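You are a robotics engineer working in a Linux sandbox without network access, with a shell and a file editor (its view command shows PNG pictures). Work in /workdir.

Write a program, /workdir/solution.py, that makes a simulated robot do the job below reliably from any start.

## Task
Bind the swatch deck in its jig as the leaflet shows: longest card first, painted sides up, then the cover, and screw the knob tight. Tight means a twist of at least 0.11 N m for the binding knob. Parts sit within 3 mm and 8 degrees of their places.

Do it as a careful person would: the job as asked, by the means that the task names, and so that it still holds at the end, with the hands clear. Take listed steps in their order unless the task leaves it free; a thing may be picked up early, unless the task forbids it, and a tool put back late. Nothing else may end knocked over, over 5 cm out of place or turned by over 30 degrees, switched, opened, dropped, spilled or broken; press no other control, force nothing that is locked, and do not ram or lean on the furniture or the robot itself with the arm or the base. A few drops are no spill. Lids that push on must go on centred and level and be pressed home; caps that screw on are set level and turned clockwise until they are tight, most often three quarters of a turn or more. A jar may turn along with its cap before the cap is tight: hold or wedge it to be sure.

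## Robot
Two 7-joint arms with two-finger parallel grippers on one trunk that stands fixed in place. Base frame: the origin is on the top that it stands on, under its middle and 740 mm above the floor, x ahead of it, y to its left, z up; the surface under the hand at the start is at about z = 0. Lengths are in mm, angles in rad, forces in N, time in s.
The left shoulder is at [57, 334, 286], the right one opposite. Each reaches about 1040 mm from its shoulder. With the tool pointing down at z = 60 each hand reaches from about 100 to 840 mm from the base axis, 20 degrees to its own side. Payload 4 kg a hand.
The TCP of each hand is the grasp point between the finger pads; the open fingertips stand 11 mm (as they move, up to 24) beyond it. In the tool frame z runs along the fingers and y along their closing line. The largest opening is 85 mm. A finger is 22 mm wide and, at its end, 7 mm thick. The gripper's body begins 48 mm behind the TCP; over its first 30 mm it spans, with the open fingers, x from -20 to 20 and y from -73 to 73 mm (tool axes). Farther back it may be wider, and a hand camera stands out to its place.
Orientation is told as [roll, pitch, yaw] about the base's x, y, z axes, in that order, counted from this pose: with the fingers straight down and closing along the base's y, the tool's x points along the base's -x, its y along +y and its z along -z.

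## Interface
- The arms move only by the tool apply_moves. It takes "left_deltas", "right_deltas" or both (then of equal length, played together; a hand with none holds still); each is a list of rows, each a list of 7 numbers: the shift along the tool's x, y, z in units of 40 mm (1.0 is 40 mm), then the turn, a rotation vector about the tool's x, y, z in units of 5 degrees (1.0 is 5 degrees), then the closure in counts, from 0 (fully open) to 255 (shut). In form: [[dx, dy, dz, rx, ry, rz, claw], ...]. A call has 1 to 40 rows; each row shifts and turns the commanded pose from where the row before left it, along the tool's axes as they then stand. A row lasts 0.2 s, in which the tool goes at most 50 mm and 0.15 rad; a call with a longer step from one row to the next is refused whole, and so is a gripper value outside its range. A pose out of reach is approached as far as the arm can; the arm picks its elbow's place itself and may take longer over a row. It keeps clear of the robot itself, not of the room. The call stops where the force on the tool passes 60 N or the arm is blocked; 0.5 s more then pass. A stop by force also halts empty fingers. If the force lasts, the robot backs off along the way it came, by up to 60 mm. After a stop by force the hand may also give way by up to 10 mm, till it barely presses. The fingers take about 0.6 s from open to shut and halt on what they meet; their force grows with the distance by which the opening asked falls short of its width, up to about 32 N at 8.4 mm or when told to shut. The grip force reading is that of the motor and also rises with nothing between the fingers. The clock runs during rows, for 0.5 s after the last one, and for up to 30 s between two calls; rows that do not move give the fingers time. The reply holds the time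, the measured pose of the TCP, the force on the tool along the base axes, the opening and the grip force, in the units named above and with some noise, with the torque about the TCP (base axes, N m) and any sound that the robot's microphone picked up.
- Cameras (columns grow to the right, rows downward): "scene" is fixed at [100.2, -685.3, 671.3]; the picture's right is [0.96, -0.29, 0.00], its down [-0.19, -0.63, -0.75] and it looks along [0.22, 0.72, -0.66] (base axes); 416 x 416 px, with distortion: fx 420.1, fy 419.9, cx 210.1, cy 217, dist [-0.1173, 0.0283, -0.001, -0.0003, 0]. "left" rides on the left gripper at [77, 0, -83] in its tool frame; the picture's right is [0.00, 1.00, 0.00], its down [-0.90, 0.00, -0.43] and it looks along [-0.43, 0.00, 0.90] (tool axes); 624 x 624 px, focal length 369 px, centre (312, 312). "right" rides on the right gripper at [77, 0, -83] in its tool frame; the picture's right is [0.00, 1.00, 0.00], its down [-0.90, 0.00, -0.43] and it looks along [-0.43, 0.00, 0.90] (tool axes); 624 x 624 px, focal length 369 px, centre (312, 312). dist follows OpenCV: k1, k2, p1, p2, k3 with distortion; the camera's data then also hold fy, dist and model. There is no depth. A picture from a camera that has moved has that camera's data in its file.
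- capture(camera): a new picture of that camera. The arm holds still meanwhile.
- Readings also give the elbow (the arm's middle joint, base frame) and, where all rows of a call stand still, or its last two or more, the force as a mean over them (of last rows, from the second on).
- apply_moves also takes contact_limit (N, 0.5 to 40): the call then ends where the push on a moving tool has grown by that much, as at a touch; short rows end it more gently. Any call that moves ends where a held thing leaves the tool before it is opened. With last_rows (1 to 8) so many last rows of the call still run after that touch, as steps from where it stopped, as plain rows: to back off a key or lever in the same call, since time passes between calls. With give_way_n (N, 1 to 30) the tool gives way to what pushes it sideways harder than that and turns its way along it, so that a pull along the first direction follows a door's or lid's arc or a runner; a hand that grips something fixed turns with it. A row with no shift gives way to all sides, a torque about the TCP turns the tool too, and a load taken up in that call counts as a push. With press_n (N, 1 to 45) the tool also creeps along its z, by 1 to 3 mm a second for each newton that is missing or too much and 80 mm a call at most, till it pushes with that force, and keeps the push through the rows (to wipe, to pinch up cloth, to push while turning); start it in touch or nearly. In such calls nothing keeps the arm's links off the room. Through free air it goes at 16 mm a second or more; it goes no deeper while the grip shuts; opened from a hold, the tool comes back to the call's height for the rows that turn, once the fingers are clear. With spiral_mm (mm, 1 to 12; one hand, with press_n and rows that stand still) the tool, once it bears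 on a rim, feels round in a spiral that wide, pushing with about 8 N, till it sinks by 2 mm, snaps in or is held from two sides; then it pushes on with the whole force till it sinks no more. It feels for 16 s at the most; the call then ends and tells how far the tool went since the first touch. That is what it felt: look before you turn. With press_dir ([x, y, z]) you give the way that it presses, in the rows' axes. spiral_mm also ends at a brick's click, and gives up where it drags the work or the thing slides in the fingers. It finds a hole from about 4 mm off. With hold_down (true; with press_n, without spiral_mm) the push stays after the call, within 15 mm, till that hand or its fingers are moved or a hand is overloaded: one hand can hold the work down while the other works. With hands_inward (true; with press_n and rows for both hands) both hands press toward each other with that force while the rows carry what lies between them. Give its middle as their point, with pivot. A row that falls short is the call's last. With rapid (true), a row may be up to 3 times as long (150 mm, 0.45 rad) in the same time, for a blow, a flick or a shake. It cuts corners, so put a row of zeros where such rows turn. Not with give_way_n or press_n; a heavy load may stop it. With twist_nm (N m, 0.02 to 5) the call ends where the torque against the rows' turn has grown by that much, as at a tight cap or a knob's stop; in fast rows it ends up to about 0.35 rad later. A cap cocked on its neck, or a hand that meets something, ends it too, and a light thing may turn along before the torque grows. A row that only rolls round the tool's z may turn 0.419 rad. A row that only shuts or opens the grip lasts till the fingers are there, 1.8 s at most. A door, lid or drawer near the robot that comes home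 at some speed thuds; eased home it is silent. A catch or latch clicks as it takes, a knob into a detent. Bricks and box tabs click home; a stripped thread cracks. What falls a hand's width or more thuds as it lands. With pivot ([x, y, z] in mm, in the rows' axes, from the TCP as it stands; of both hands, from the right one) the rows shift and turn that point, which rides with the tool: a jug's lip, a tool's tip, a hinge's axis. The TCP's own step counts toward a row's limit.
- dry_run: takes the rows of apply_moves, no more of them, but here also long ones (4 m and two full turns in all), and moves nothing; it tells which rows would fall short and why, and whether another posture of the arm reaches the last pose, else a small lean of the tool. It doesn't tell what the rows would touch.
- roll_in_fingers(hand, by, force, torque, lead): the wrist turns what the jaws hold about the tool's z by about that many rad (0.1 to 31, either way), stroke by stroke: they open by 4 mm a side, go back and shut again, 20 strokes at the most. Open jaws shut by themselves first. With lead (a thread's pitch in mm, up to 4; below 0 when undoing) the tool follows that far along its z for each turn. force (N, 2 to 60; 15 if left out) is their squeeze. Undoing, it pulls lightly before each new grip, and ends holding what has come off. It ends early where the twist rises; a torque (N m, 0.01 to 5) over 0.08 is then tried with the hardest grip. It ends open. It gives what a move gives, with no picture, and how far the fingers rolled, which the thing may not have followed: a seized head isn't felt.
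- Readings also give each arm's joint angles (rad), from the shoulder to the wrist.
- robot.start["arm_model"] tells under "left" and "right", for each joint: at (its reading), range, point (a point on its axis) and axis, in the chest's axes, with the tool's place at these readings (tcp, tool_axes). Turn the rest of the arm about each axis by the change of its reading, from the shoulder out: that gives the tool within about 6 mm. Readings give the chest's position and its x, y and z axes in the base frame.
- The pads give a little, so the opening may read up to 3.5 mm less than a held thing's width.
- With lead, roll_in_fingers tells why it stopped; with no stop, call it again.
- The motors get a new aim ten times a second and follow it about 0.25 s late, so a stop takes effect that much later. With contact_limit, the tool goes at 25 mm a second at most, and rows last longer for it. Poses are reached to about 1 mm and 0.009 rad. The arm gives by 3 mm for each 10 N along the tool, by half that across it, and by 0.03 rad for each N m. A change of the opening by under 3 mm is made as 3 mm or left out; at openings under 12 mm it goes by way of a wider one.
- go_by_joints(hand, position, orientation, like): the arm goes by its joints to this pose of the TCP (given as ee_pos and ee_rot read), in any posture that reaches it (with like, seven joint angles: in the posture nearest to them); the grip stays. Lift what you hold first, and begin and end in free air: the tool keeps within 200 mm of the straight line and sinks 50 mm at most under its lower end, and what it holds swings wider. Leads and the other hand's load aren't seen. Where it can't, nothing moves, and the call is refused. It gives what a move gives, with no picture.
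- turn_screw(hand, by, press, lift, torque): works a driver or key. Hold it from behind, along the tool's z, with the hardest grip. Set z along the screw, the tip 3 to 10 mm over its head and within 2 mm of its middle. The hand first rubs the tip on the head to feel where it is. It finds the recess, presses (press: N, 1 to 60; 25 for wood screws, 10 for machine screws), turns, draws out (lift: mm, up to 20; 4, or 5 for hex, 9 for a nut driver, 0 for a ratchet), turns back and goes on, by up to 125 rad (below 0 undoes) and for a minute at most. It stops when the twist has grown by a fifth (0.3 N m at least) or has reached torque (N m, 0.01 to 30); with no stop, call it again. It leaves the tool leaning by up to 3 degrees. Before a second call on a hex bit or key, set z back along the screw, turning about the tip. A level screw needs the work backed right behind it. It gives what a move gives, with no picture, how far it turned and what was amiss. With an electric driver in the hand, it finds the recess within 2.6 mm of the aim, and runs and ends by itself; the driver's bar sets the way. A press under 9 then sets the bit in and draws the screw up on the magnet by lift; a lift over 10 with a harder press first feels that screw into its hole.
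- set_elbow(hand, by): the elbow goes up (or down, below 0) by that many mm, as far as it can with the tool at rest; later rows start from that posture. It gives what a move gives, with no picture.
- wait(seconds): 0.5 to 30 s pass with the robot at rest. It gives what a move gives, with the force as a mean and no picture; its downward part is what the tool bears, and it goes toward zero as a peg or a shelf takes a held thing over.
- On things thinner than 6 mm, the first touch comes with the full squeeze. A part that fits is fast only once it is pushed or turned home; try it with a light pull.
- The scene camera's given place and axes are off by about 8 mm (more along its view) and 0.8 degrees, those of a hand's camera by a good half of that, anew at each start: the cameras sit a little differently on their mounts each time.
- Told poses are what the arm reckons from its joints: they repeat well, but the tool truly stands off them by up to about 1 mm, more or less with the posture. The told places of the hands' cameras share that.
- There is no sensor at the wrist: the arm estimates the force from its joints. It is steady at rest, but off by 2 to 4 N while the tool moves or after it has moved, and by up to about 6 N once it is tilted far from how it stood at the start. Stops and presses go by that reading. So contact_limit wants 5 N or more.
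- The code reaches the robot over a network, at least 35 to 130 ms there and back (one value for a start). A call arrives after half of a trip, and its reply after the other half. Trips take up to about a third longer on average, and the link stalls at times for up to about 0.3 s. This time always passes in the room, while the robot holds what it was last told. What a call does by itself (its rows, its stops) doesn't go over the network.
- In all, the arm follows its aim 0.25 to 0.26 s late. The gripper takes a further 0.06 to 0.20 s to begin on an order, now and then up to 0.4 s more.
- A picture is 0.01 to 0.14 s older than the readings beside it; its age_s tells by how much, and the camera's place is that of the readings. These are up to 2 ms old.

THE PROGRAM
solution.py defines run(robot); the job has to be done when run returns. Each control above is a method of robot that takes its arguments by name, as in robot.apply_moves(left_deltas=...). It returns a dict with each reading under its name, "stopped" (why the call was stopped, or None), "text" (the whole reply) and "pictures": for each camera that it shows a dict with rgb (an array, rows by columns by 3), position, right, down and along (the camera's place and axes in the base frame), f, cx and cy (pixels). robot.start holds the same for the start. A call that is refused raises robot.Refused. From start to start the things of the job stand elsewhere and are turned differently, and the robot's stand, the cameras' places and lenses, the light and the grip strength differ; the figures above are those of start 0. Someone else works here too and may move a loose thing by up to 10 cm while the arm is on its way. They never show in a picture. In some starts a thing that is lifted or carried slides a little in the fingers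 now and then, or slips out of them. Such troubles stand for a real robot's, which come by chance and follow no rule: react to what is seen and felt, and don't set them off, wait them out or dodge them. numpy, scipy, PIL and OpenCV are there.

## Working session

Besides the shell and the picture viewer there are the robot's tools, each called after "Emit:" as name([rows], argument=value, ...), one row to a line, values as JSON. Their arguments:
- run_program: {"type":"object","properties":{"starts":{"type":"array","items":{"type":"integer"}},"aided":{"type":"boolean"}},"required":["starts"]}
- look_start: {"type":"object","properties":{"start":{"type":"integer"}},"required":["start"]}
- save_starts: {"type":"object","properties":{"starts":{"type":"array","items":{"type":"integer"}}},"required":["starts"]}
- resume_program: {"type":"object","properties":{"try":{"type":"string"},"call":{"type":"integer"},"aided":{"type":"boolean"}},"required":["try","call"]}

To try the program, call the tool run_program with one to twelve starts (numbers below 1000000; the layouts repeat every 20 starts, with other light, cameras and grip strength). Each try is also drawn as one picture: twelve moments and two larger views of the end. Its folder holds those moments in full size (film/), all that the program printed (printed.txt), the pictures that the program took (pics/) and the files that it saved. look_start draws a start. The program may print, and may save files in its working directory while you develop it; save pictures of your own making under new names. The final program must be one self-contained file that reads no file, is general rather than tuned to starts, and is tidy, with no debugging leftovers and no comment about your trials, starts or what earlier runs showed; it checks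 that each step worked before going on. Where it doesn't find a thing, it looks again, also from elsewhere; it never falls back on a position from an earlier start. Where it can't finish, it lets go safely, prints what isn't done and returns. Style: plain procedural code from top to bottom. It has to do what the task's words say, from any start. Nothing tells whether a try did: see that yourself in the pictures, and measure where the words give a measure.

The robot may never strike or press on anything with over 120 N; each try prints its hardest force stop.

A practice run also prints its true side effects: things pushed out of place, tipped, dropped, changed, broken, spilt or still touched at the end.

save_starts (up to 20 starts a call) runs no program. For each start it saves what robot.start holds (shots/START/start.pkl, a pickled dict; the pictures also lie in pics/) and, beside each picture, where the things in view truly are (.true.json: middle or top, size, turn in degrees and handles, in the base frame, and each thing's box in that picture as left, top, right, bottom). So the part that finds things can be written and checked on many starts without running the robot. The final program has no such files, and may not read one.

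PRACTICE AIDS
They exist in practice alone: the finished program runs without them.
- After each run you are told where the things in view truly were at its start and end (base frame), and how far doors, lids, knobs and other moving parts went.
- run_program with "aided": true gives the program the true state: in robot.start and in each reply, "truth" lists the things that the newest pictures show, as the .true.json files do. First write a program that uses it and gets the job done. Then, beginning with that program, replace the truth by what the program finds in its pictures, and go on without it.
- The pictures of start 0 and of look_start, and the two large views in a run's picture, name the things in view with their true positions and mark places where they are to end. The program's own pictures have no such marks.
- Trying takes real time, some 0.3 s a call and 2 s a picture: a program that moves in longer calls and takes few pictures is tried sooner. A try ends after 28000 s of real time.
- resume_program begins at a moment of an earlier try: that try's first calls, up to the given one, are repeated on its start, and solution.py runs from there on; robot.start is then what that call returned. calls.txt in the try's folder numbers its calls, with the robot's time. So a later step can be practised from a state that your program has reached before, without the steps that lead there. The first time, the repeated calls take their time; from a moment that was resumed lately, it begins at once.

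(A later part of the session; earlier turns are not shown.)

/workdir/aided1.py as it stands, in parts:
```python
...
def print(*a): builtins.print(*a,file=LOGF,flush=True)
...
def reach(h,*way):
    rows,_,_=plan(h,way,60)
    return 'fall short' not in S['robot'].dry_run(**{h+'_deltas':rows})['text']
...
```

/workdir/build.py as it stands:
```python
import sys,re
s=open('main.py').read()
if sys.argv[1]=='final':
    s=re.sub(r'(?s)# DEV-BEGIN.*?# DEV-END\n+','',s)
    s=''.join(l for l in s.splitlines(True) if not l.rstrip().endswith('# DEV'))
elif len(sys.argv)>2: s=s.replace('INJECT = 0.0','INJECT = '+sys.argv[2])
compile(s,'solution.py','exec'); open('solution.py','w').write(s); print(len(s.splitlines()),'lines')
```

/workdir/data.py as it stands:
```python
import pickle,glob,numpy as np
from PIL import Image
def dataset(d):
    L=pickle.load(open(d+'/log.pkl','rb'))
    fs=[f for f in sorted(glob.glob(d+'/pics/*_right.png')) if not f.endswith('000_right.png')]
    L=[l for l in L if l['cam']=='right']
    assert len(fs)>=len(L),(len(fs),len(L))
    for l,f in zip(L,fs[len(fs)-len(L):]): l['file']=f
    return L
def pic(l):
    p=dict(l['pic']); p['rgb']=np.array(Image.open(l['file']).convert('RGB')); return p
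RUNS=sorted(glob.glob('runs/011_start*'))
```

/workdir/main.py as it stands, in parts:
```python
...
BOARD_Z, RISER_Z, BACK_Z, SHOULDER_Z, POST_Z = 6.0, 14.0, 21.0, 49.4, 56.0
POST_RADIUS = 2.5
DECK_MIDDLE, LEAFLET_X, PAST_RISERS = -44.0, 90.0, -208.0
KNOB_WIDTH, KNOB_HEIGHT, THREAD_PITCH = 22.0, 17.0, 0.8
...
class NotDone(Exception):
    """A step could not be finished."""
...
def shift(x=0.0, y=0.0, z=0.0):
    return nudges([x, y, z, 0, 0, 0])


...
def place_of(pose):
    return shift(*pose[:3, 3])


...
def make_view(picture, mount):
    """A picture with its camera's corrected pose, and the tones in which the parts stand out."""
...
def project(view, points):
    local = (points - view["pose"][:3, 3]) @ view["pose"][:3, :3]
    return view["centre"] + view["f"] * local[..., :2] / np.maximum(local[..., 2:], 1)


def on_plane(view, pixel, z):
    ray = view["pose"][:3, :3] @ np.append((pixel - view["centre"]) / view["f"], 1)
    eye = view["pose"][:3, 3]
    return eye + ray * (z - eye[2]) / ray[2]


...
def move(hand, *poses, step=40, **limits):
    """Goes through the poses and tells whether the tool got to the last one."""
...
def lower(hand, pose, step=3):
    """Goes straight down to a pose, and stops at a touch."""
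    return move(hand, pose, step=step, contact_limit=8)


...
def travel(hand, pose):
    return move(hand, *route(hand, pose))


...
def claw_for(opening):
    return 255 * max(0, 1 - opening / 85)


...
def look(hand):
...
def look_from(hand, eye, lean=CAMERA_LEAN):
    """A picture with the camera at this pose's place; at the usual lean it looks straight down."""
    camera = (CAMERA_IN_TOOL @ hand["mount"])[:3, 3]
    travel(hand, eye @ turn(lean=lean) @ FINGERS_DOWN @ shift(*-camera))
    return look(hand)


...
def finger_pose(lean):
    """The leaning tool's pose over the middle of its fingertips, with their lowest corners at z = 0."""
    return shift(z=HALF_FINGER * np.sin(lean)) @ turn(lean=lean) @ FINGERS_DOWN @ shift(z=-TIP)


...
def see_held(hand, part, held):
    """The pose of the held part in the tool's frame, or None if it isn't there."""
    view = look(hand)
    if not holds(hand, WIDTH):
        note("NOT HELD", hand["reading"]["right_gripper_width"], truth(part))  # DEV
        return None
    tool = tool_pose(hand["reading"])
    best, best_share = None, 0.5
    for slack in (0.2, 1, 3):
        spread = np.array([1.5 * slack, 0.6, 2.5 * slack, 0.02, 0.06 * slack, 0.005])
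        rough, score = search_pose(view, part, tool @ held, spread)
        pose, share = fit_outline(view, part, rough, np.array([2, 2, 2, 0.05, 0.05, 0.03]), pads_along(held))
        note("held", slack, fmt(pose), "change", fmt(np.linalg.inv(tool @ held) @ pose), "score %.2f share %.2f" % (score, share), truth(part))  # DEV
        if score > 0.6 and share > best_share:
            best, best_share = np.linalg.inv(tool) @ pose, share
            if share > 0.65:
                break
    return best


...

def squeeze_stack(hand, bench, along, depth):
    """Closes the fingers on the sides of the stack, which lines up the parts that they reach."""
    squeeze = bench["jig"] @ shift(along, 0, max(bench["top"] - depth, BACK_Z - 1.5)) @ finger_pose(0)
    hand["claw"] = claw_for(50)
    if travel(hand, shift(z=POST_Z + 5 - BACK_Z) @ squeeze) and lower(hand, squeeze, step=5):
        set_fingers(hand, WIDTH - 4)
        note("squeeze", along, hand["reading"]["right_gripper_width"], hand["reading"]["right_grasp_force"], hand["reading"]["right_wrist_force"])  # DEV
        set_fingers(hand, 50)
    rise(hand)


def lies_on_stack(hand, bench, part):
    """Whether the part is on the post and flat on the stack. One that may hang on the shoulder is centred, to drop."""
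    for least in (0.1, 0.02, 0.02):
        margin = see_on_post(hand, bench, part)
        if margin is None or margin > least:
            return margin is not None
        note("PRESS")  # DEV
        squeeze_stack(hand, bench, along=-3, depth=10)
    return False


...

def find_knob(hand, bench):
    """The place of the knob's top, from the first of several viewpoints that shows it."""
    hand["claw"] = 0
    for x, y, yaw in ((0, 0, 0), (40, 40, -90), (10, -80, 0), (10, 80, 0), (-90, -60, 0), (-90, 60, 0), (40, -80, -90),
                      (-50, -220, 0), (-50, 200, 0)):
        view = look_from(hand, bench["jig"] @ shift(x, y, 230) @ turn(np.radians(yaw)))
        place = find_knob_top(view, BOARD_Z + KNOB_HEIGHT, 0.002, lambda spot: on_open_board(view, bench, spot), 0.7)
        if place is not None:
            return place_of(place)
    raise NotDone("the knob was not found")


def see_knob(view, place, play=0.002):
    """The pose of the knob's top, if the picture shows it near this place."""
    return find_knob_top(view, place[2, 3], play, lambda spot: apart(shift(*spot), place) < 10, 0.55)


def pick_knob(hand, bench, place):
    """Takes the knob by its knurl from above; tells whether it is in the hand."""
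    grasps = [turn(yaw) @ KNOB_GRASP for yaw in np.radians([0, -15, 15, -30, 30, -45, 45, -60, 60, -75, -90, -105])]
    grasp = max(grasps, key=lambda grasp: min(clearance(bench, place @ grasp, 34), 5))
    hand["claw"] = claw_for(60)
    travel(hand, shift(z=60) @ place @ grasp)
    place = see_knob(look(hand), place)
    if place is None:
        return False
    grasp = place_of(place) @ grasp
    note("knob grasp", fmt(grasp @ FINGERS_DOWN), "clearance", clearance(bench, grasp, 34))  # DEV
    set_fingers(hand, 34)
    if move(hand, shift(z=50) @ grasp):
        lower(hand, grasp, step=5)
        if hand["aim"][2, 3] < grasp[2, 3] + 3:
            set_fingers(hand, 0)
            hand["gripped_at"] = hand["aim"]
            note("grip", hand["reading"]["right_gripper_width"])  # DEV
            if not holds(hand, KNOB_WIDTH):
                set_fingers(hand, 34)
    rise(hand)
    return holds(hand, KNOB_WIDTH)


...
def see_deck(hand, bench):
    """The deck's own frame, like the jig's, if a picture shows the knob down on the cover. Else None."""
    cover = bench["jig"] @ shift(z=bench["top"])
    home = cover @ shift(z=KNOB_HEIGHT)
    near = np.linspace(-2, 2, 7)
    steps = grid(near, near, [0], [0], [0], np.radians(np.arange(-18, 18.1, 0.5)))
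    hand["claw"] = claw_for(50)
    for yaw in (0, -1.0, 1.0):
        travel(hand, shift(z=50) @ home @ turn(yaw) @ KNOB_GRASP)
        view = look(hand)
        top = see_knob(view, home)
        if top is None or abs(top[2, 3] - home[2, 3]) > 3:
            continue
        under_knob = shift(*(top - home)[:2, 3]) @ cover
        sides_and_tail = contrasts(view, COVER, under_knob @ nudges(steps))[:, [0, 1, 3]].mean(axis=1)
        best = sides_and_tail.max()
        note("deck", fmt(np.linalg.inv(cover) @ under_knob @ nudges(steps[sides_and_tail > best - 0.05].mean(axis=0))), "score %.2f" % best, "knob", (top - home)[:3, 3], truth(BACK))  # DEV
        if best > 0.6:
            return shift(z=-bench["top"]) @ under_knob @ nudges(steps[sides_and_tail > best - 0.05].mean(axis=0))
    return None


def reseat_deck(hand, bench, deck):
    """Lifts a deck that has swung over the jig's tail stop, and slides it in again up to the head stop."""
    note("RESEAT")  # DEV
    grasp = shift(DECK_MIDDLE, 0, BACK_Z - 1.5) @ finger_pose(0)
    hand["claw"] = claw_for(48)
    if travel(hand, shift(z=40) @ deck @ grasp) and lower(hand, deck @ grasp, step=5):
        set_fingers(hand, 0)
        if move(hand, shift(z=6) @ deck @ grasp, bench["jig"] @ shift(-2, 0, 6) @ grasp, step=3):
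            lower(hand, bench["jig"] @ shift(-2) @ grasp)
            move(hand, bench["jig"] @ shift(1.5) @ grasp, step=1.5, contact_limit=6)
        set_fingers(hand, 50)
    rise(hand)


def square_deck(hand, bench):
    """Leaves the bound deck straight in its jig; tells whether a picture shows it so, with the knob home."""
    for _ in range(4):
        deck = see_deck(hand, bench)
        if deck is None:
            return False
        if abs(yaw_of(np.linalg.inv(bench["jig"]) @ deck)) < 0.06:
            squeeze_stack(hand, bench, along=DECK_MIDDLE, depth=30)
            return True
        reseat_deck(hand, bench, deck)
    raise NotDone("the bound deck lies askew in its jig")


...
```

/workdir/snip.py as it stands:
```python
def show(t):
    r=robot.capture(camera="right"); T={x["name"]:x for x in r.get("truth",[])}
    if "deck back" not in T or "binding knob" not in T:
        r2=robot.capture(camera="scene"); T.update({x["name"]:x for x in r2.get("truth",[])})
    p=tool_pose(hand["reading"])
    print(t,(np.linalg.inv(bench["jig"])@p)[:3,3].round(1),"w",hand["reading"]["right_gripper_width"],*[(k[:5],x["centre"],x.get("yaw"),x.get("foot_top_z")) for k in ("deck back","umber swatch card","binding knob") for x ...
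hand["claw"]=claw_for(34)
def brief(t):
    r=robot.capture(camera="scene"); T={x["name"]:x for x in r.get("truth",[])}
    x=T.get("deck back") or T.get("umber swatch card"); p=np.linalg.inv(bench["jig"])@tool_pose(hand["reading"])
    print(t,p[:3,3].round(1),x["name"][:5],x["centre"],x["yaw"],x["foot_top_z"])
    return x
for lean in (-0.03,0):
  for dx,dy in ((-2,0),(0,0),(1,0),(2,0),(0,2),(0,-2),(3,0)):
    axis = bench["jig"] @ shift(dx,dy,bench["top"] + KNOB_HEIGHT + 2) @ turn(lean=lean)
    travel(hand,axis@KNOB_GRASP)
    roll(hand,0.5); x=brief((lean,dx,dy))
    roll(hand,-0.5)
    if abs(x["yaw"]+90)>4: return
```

```bash
cd /workdir && python3 - <<'EOF'
s=open('main.py').read()
def rep(a,b,n=1):
    global s
    assert s.count(a)==n,(a,s.count(a))
    s=s.replace(a,b)
rep('DECK_MIDDLE, LEAFLET_X, PAST_RISERS = -44.0, 90.0, -208.0','DECK_MIDDLE, DECK_TAIL, LEAFLET_X, PAST_RISERS = -44.0, -115.0, 90.0, -208.0')
rep('''def squeeze_stack(hand, bench, along, depth):
    """Closes the fingers on the sides of the stack, which lines up the parts that they reach."""
    squeeze = bench["jig"] @ shift(along, 0, max(bench["top"] - depth, BACK_Z - 1.5)) @ finger_pose(0)
    hand["claw"] = claw_for(50)
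    if travel(hand, shift(z=POST_Z + 5 - BACK_Z) @ squeeze) and lower(hand, squeeze, step=5):''',
'''def squeeze_stack(hand, bench, along, z):
    """Closes the fingers on the sides of the stack with their tips at z, which lines up the parts that they reach."""
    squeeze = bench["jig"] @ shift(along, 0, z) @ finger_pose(0)
    hand["claw"] = claw_for(50)
    if travel(hand, shift(z=POST_Z + 5 - z) @ squeeze) and lower(hand, squeeze, step=5):''')
rep('''def lies_on_stack(''','''def centre_heads(hand, bench):
    squeeze_stack(hand, bench, -3, max(bench["top"] - 10, BACK_Z - 1.5))


def align_sides(hand, bench):
    for along in (DECK_MIDDLE, DECK_TAIL):
        squeeze_stack(hand, bench, along, BACK_Z - 5)


def lies_on_stack(''')
rep('squeeze_stack(hand, bench, along=-3, depth=10)','centre_heads(hand, bench)',2)
rep('squeeze_stack(hand, bench, along=DECK_MIDDLE, depth=30)','align_sides(hand, bench)',2)
rep('''    grasp = shift(DECK_MIDDLE, 0, BACK_Z - 1.5) @ finger_pose(0)
''','''    grasp = shift(DECK_MIDDLE, 0, BACK_Z - 3) @ finger_pose(0)
''')
rep('''        if move(hand, shift(z=6) @ deck @ grasp, bench["jig"] @ shift(-2, 0, 6) @ grasp, step=3):
''','''        if move(hand, shift(z=10) @ deck @ grasp, step=3) and move(hand, bench["jig"] @ shift(-2, 0, 10) @ grasp, step=2):
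''')
rep('''    place = see_knob(look(hand), place)
    if place is None:
        return False
    grasp = place_of(place) @ grasp
''','''    view = look(hand)
    place = see_knob(view, place)
    if place is None:
        return False
    grasp = standing_place(view, place) @ grasp
''')
rep('''            return place_of(place)
    raise NotDone("the knob was not found")''','''            return standing_place(view, place)
    raise NotDone("the knob was not found")''')
rep('''def find_knob(hand, bench):''','''def standing_place(view, top):
    """The place of the knob's top as seen. Glare makes it look nearer, so the board's height counts if it fits."""
    z = BOARD_Z + KNOB_HEIGHT
    return shift(*on_plane(view, project(view, top[:3, 3]), z)) if abs(top[2, 3] - z) < 6 else place_of(top)


def find_knob(hand, bench):''')
open('main.py','w').write(s)
EOF
awk 'length>120 && !/# DEV/' main.py
cat > t24.py <<'EOF'
import glob,re,numpy as np,main as M
from data import dataset,pic
M.note=lambda *a:None
f=lambda s:[float(x) for x in re.findall(r'-?\d+\.\d*',s)]
for r in sorted(glob.glob('runs/080_*')+glob.glob('runs/069_*')+glob.glob('runs/067_*')):
    L=dataset(r); lines=open(r+'/log.txt').read().splitlines(); out=[]
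    for i,l in enumerate(lines):
        if l.startswith('  pic'): k=int(l.split()[1])
        if l.startswith('post'): post=np.array(f(l)[:2])
        if l.startswith('knob grasp'):
            p=np.array(f(l)[:3])-[0,0,11]; v=M.make_view(pic(L[k]),L[k]['mount'])
            q=M.standing_place(v,M.shift(*p))[:3,3]; out.append((p.round(1),(q-p).round(1)))
        if l.startswith('knob held'): out.append(np.array(f(l)[:3]))
    print(r[5:],*out)
EOF
python3 t24.py
```

```text
    if part is None or name in DEV.setdefault("dropped", set()) or RNG.random() >= INJECT or not holds(hand, WIDTH if part else KNOB_WIDTH):
    rows = rows[:k] + [[v * f for v in rows[k][:6]] + rows[k][6:]] + [r[:6] + [claw_for(46 if part else 32)] for r in (rows[k + 1:k + 3] or [[0] * 7])]
        if move(hand, shift(z=10) @ deck @ grasp, step=3) and move(hand, bench["jig"] @ shift(-2, 0, 10) @ grasp, step=2):
067_start108 (array([428.5, -55.9,  23.1]), array([ 0.1,  0. , -0.1])) [-0.21  0.77 -0.33]
067_start109 (array([433.1, -20.4,  23.4]), array([ 0.2,  0. , -0.4])) [ 0.08  0.12 -0.04]
067_start110 (array([436.5, -97.3,  23.5]), array([ 0.2,  0. , -0.5])) [ 0.74  0.62 -0.5 ]
067_start111 (array([ 429. , -106. ,   23.6]), array([ 0.3, -0. , -0.6])) [ 0.14  0.93 -1.08]
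067_start112 (array([ 468. , -101.4,   23.5]), array([ 0.3, -0. , -0.5]))
067_start113 (array([444. ,  39.1,  23.5]), array([ 0.2,  0. , -0.5])) [ 0.13 -0.49 -0.62]
067_start114 (array([419.1, -27.3,  22.3]), array([-0.3,  0. ,  0.7])) [-0.2   0.22 -6.78]
067_start115 (array([413.7, -45.8,  23.4]), array([ 0.2,  0. , -0.4])) [-0.27 -1.12 -1.18]
067_start116 (array([ 428.7, -107.7,   23.2]), array([ 0.1, -0. , -0.2])) [ 0.18 -0.81  0.43]
067_start117 (array([372.6,  51.8,  22.9]), array([-0.1, -0. ,  0.1])) [ 0.37 -0.71 -0.91]
067_start118 (array([420.7, -75.9,  23.4]), array([ 0.2, -0. , -0.4])) [ 0.39 -0.23 -0.42]
067_start119 (array([414.7, -83.7,  25.6]), array([ 1.3,  0. , -2.6])) [ 1.93  0.35 -2.53]
069_start126 (array([ 420.3, -136.6,   23.6]), array([ 0.3,  0. , -0.6])) [ 0.56 -0.64 -0.13]
080_start1009 (array([430.6, -21.1,  26. ]), array([ 1.5,  0. , -3. ])) [ 1.36 -0.38 -3.16]
080_start1010 (array([433.9, -97.5,  25.3]), array([ 1.2, -0. , -2.3])) [ 1.14  0.42 -1.55]
080_start1032 (array([ 466.6, -100.9,   23.4]), array([ 0.2,  0. , -0.4])) [-0.16  0.82  0.02]
080_start1037 (array([371.2,  52.8,  23.5]), array([ 0.2,  0. , -0.5])) [ 0.59 -0.2  -0.93]
080_start1052 (array([ 466.9, -101.6,   24.2]), array([ 0.6,  0. , -1.2])) [ 1.25  0.59 -1.38]
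080_start1082 (array([427.1,  43.4,  24. ]), array([ 0.5,  0. , -1. ])) [ 0.76 -0.11 -1.46]
080_start1086 (array([ 420.3, -136.6,   22.9]), array([-0. ,  0. ,  0.1])) [ 0.87 -0.03 -1.33]
080_start1102 (array([429.5,  43.9,  23.8]), array([ 0.4, -0. , -0.8])) [-0.12  0.07  0.33]
080_start1130 (array([411.5, -58.4,  23.1]), array([ 0.1, -0. , -0.1])) [-0.32 -0.7  -0.2 ]
080_start1149 (array([432.3, -21.2,  23. ]), array([ 0.,  0., -0.])) [-0.07 -0.51 -0.06]
080_start1177 (array([372. ,  52.4,  23.5]), array([ 0.2,  0. , -0.5])) [ 0.31 -0.71 -0.  ]
080_start1184 (array([464.7,  49.3,  24.4]), array([ 0.7,  0. , -1.4])) [ 1.6  -0.52 -1.74]
```

```bash
cd /workdir && python3 - <<'EOF'
s=open('main.py').read()
a='''        if move(hand, shift(z=10) @ deck @ grasp, step=3) and move(hand, bench["jig"] @ shift(-2, 0, 10) @ grasp, step=2):
            lower(hand, bench["jig"] @ shift(-2) @ grasp)
            move(hand, bench["jig"] @ shift(1.5) @ grasp, step=1.5, contact_limit=6)
'''
b='''        home = bench["jig"] @ grasp
        if move(hand, shift(z=10) @ deck @ grasp, step=3) and move(hand, home @ shift(2, 0, -10), step=2):
            lower(hand, home @ shift(2))
            move(hand, home @ shift(-1.5), step=1.5, contact_limit=6)
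'''
b='''        lifted = move(hand, shift(z=10) @ deck @ grasp, step=3)
        if lifted and move(hand, bench["jig"] @ shift(-2, 0, 10) @ grasp, step=2):
            lower(hand, bench["jig"] @ shift(-2) @ grasp)
            move(hand, bench["jig"] @ shift(1.5) @ grasp, step=1.5, contact_limit=6)
'''
assert a in s
open('main.py','w').write(s.replace(a,b))
EOF
cat show.tmpl - > snip.py <<'EOF'
print(square_deck(hand,bench)); look_from(hand, bench["jig"] @ shift(-40, 0, 220)); show("end")
EOF
python3 mktest.py 080_start1009 knob snip.py
```

```text
call ['357']
```

Emit:
resume_program(try="080_start1009", call=379, aided=true)

```text
start 1009: the program ran to its end; ended at 598 s after 30 calls; force stops 0; side effects: none; picture: runs/086_start1009/film.png
truly, at the start (base frame, mm): umber swatch card middle [354.0, 27.0, 15.0], turned -90.0 degrees; sienna swatch card middle [254.0, -207.0, 15.0], turned -90.0 degrees; sap swatch card middle [362.0, -339.0, 15.0], turned -90.0 degrees; leaf swatch card middle [366.0, 159.0, 15.0], turned -90.0 degrees; viridian swatch card middle [370.0, -141.0, 15.0], turned -90.0 degrees; cerulean swatch card middle [374.0, -273.0, 15.0], turned -90.0 degrees; ultramarine swatch card middle [234.0, 93.0, 15.0], turned -90.0 degrees; violet swatch card middle [382.0, 93.0, 15.0], turned -90.0 degrees; rose swatch card middle [226.0, -273.0, 15.0], turned -90.0 degrees; alizarin swatch card middle [222.0, -141.0, 15.0], turned -90.0 degrees; burnt orange swatch card middle [218.0, 159.0, 15.0], turned -90.0 degrees; gold swatch card middle [214.0, -339.0, 15.0], turned -90.0 degrees; lemon swatch card middle [402.0, -207.0, 15.0], turned -90.0 degrees; deck cover middle [207.0, 27.0, 16.0], turned -90.0 degrees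; binding knob middle [433.0, -21.0, 15.0], turned 104.0 degrees; swatch leaflet middle [574.0, -54.0, 133.0], turned -90.0 degrees
truly, at the end (base frame, mm): umber swatch card middle [301.0, -57.0, 25.0], turned -90.0 degrees; sienna swatch card middle [306.0, -57.0, 27.0], turned -90.0 degrees; sap swatch card middle [310.0, -57.0, 29.0], turned -90.0 degrees; leaf swatch card middle [314.0, -57.0, 30.0], turned -90.0 degrees; viridian swatch card middle [318.0, -57.0, 32.0], turned -90.0 degrees; cerulean swatch card middle [322.0, -57.0, 34.0], turned -90.0 degrees; ultramarine swatch card middle [326.0, -57.0, 36.0], turned -90.0 degrees; violet swatch card middle [330.0, -57.0, 38.0], turned -89.0 degrees; rose swatch card middle [334.0, -57.0, 40.0], turned -89.0 degrees; alizarin swatch card middle [338.0, -57.0, 42.0], turned -89.0 degrees; burnt orange swatch card middle [342.0, -57.0, 44.0], turned -89.0 degrees; gold swatch card middle [346.0, -57.0, 46.0], turned -89.0 degrees; lemon swatch card middle [350.0, -57.0, 47.0], turned -89.0 degrees; deck cover middle [355.0, -57.0, 50.0], turned -90.0 degrees; binding knob middle [374.0, -57.0, 59.0], turned -40.0 degrees; deck back middle [297.0, -58.0, 39.0], turned -90.0 degrees
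True
end [ -5.   -0.5 107.4] w 50.4 ('deck ', [297.0, -58.0, 39.0], -90.0, [18.0, 60.0]) ('umber', [301.0, -57.0, 25.0], -90.0, [22.0, 28.0]) ('bindi', [374.0, -57.0, 59.0], -40.0, [50.0, 68.0])
```

```bash
cd /workdir && cut -c1-220 runs/086_start1009/log.txt
```

```text
  pic 0 t 564.1
disc [366.97 -61.03  68.93] rpy [ 0.   -0.    0.02] share 0.76 marks 0.003 TRUE [368.0, -61.0, 59.0] yaw -54.0 tilt 1 z [50.0, 68.0]
deck [-6.47 -2.31  0.  ] rpy [  0.     0.   -13.02] score 0.96 knob [-7.85 -3.31  1.93] TRUE [294.0, -42.0, 37.0] yaw -104.0 tilt 1 z [18.0, 57.0]
RESEAT
   MOVE [328.82 -57.76  41.  ] rpy [0.   0.   0.04] err [ 0.01  0.36 -2.2 ] [ 0.01  9.   -2.28] [-0.6, -2.5, 4.8] stopped in row 4 (right hand): the force on the tool changed by as much as was asked; the commanded pose n
   MOVE [332.32 -57.76  41.  ] rpy [0.   0.   0.04] err [ 2.52  0.16 -2.2 ] [ 0.01  4.   -4.28] [-1.0, -1.3, 1.5] stopped in row 3 (right hand): the force on the tool changed by as much as was asked; the commanded pose n
  pic 1 t 580.6
disc [374.18 -57.89  67.93] rpy [0. 0. 0.] share 0.75 marks 0.003 TRUE [375.0, -58.0, 59.0] yaw -41.0 tilt 1 z [50.0, 68.0]
deck [0.31 0.65 0.  ] rpy [0.   0.   0.01] score 0.95 knob [-0.63 -0.17  0.93] TRUE [297.0, -57.0, 39.0] yaw -90.0 tilt 1 z [18.0, 60.0]
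squeeze -44.0 36.0 16.5 [1.7, -2.8, 0.7]
squeeze -115.0 36.0 17.7 [-1.6, -0.4, 1.8]
  pic 2 t 598.2
```

```bash
cd /workdir && python3 - <<'EOF'
s=open('main.py').read()
a='''            move(hand, bench["jig"] @ shift(1.5) @ grasp, step=1.5, contact_limit=6)
'''
b='''            move(hand, hand["aim"] @ shift(-4), step=1.5, contact_limit=15)
'''
assert a in s
open('main.py','w').write(s.replace(a,b))
EOF
python3 mktest.py 080_start1009 knob snip.py
```

```text
call ['357']
```

Emit:
resume_program(try="080_start1009", call=379, aided=true)

```text
start 1009: the program ran to its end; ended at 601 s after 32 calls; force stops 0; side effects: none; picture: runs/087_start1009/film.png
truly, at the start (base frame, mm): umber swatch card middle [354.0, 27.0, 15.0], turned -90.0 degrees; sienna swatch card middle [254.0, -207.0, 15.0], turned -90.0 degrees; sap swatch card middle [362.0, -339.0, 15.0], turned -90.0 degrees; leaf swatch card middle [366.0, 159.0, 15.0], turned -90.0 degrees; viridian swatch card middle [370.0, -141.0, 15.0], turned -90.0 degrees; cerulean swatch card middle [374.0, -273.0, 15.0], turned -90.0 degrees; ultramarine swatch card middle [234.0, 93.0, 15.0], turned -90.0 degrees; violet swatch card middle [382.0, 93.0, 15.0], turned -90.0 degrees; rose swatch card middle [226.0, -273.0, 15.0], turned -90.0 degrees; alizarin swatch card middle [222.0, -141.0, 15.0], turned -90.0 degrees; burnt orange swatch card middle [218.0, 159.0, 15.0], turned -90.0 degrees; gold swatch card middle [214.0, -339.0, 15.0], turned -90.0 degrees; lemon swatch card middle [402.0, -207.0, 15.0], turned -90.0 degrees; deck cover middle [207.0, 27.0, 16.0], turned -90.0 degrees; binding knob middle [433.0, -21.0, 15.0], turned 104.0 degrees; swatch leaflet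 middle [574.0, -54.0, 133.0], turned -90.0 degrees
truly, at the end (base frame, mm): umber swatch card middle [302.0, -58.0, 23.0], turned -90.0 degrees; sienna swatch card middle [306.0, -58.0, 25.0], turned -90.0 degrees; sap swatch card middle [310.0, -57.0, 27.0], turned -90.0 degrees; leaf swatch card middle [314.0, -57.0, 29.0], turned -90.0 degrees; viridian swatch card middle [318.0, -57.0, 31.0], turned -90.0 degrees; cerulean swatch card middle [322.0, -57.0, 33.0], turned -90.0 degrees; ultramarine swatch card middle [326.0, -57.0, 35.0], turned -90.0 degrees; violet swatch card middle [330.0, -57.0, 37.0], turned -89.0 degrees; rose swatch card middle [334.0, -57.0, 39.0], turned -89.0 degrees; alizarin swatch card middle [338.0, -57.0, 41.0], turned -89.0 degrees; burnt orange swatch card middle [342.0, -57.0, 43.0], turned -90.0 degrees; gold swatch card middle [346.0, -57.0, 45.0], turned -90.0 degrees; lemon swatch card middle [350.0, -57.0, 47.0], turned -90.0 degrees; deck cover middle [355.0, -57.0, 49.0], turned -90.0 degrees; binding knob middle [375.0, -58.0, 59.0], turned -40.0 degrees; deck back middle [298.0, -58.0, 37.0], turned -90.0 degrees
True
end [ -5.3  -0.6 107.4] w 50.4 ('deck ', [298.0, -58.0, 37.0], -90.0, [18.0, 56.0]) ('umber', [302.0, -58.0, 23.0], -90.0, [22.0, 24.0]) ('bindi', [375.0, -58.0, 59.0], -40.0, [50.0, 67.0])
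```

```bash
cd /workdir && python3 - <<'EOF'
s=open('main.py').read()
def rep(a,b,n=1):
    global s
    assert s.count(a)==n,(a,s.count(a))
    s=s.replace(a,b)
rep('''def standing_place(view, top):
    """The place of the knob's top as seen. Glare makes it look nearer, so the board's height counts if it fits."""
    z = BOARD_Z + KNOB_HEIGHT
''','''def standing_place(view, top, ground):
    """The place of the knob's top. Glare makes it look nearer, so the ground's known height counts if it fits."""
    z = ground + KNOB_HEIGHT
''')
rep('standing_place(view, place)','standing_place(view, place, BOARD_Z)',2)
rep('''        under_knob = shift(*(top - home)[:2, 3]) @ cover
''','''        under_knob = shift(*(standing_place(view, top, bench["top"]) - home)[:2, 3]) @ cover
''')
open('main.py','w').write(s)
EOF
cp main.py main_v16.py
grep -n roll runs/056_start77/calls.txt runs/056_start87/calls.txt | tail -8; python3 mktest.py 056_start77 knob snip.py
```

```text
runs/056_start77/calls.txt:379:379 436.6 s roll_in_fingers
runs/056_start77/calls.txt:380:380 495.7 s roll_in_fingers
runs/056_start77/calls.txt:381:381 539.3 s roll_in_fingers
runs/056_start77/calls.txt:382:382 550.7 s roll_in_fingers
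runs/056_start87/calls.txt:395:395 477.9 s roll_in_fingers
runs/056_start87/calls.txt:396:396 536.8 s roll_in_fingers
runs/056_start87/calls.txt:397:397 580.6 s roll_in_fingers
runs/056_start87/calls.txt:398:398 592.3 s roll_in_fingers
call ['362']
```

Emit:
resume_program(try="056_start77", call=382, aided=true)

```text
start 77: the program ran to its end; ended at 594 s after 31 calls; force stops 0; side effects: none; picture: runs/088_start77/film.png
truly, at the start (base frame, mm): umber swatch card middle [304.0, 127.0, 15.0], turned -90.0 degrees; sienna swatch card middle [204.0, -107.0, 15.0], turned -90.0 degrees; sap swatch card middle [312.0, -239.0, 15.0], turned -90.0 degrees; leaf swatch card middle [316.0, 259.0, 15.0], turned -90.0 degrees; viridian swatch card middle [320.0, -41.0, 15.0], turned -90.0 degrees; cerulean swatch card middle [324.0, -173.0, 15.0], turned -90.0 degrees; ultramarine swatch card middle [184.0, 193.0, 15.0], turned -90.0 degrees; violet swatch card middle [332.0, 193.0, 15.0], turned -90.0 degrees; rose swatch card middle [176.0, -173.0, 15.0], turned -90.0 degrees; alizarin swatch card middle [172.0, -41.0, 15.0], turned -90.0 degrees; burnt orange swatch card middle [168.0, 259.0, 15.0], turned -90.0 degrees; gold swatch card middle [164.0, -239.0, 15.0], turned -90.0 degrees; lemon swatch card middle [352.0, -107.0, 15.0], turned -90.0 degrees; deck cover middle [157.0, 127.0, 16.0], turned -90.0 degrees; binding knob middle [372.0, 53.0, 15.0], turned -41.0 degrees; swatch leaflet middle [534.0, -2.0, 133.0], turned -90.0 degrees
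truly, at the end (base frame, mm): umber swatch card middle [252.0, 44.0, 23.0], turned -90.0 degrees; sienna swatch card middle [257.0, 44.0, 25.0], turned -90.0 degrees; sap swatch card middle [261.0, 44.0, 27.0], turned -90.0 degrees; leaf swatch card middle [264.0, 44.0, 29.0], turned -90.0 degrees; viridian swatch card middle [268.0, 43.0, 31.0], turned -90.0 degrees; cerulean swatch card middle [272.0, 43.0, 33.0], turned -90.0 degrees; ultramarine swatch card middle [277.0, 43.0, 35.0], turned -90.0 degrees; violet swatch card middle [281.0, 43.0, 37.0], turned -90.0 degrees; rose swatch card middle [284.0, 43.0, 39.0], turned -90.0 degrees; alizarin swatch card middle [288.0, 43.0, 41.0], turned -90.0 degrees; burnt orange swatch card middle [293.0, 43.0, 43.0], turned -90.0 degrees; gold swatch card middle [297.0, 43.0, 45.0], turned -90.0 degrees; lemon swatch card middle [300.0, 43.0, 47.0], turned -90.0 degrees; deck cover middle [305.0, 43.0, 49.0], turned -90.0 degrees; binding knob middle [326.0, 44.0, 59.0], turned -176.0 degrees; deck back middle [249.0, 44.0, 37.0], turned -90.0 degrees
True
end [-5.7 -3.4 99.6] w 50.3 ('deck ', [249.0, 44.0, 37.0], -90.0, [18.0, 56.0]) ('umber', [252.0, 44.0, 23.0], -90.0, [22.0, 24.0]) ('bindi', [326.0, 44.0, 59.0], -176.0, [50.0, 67.0])
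```

```bash
cd /workdir && python3 build.py dev
```

```text
1226 lines
```

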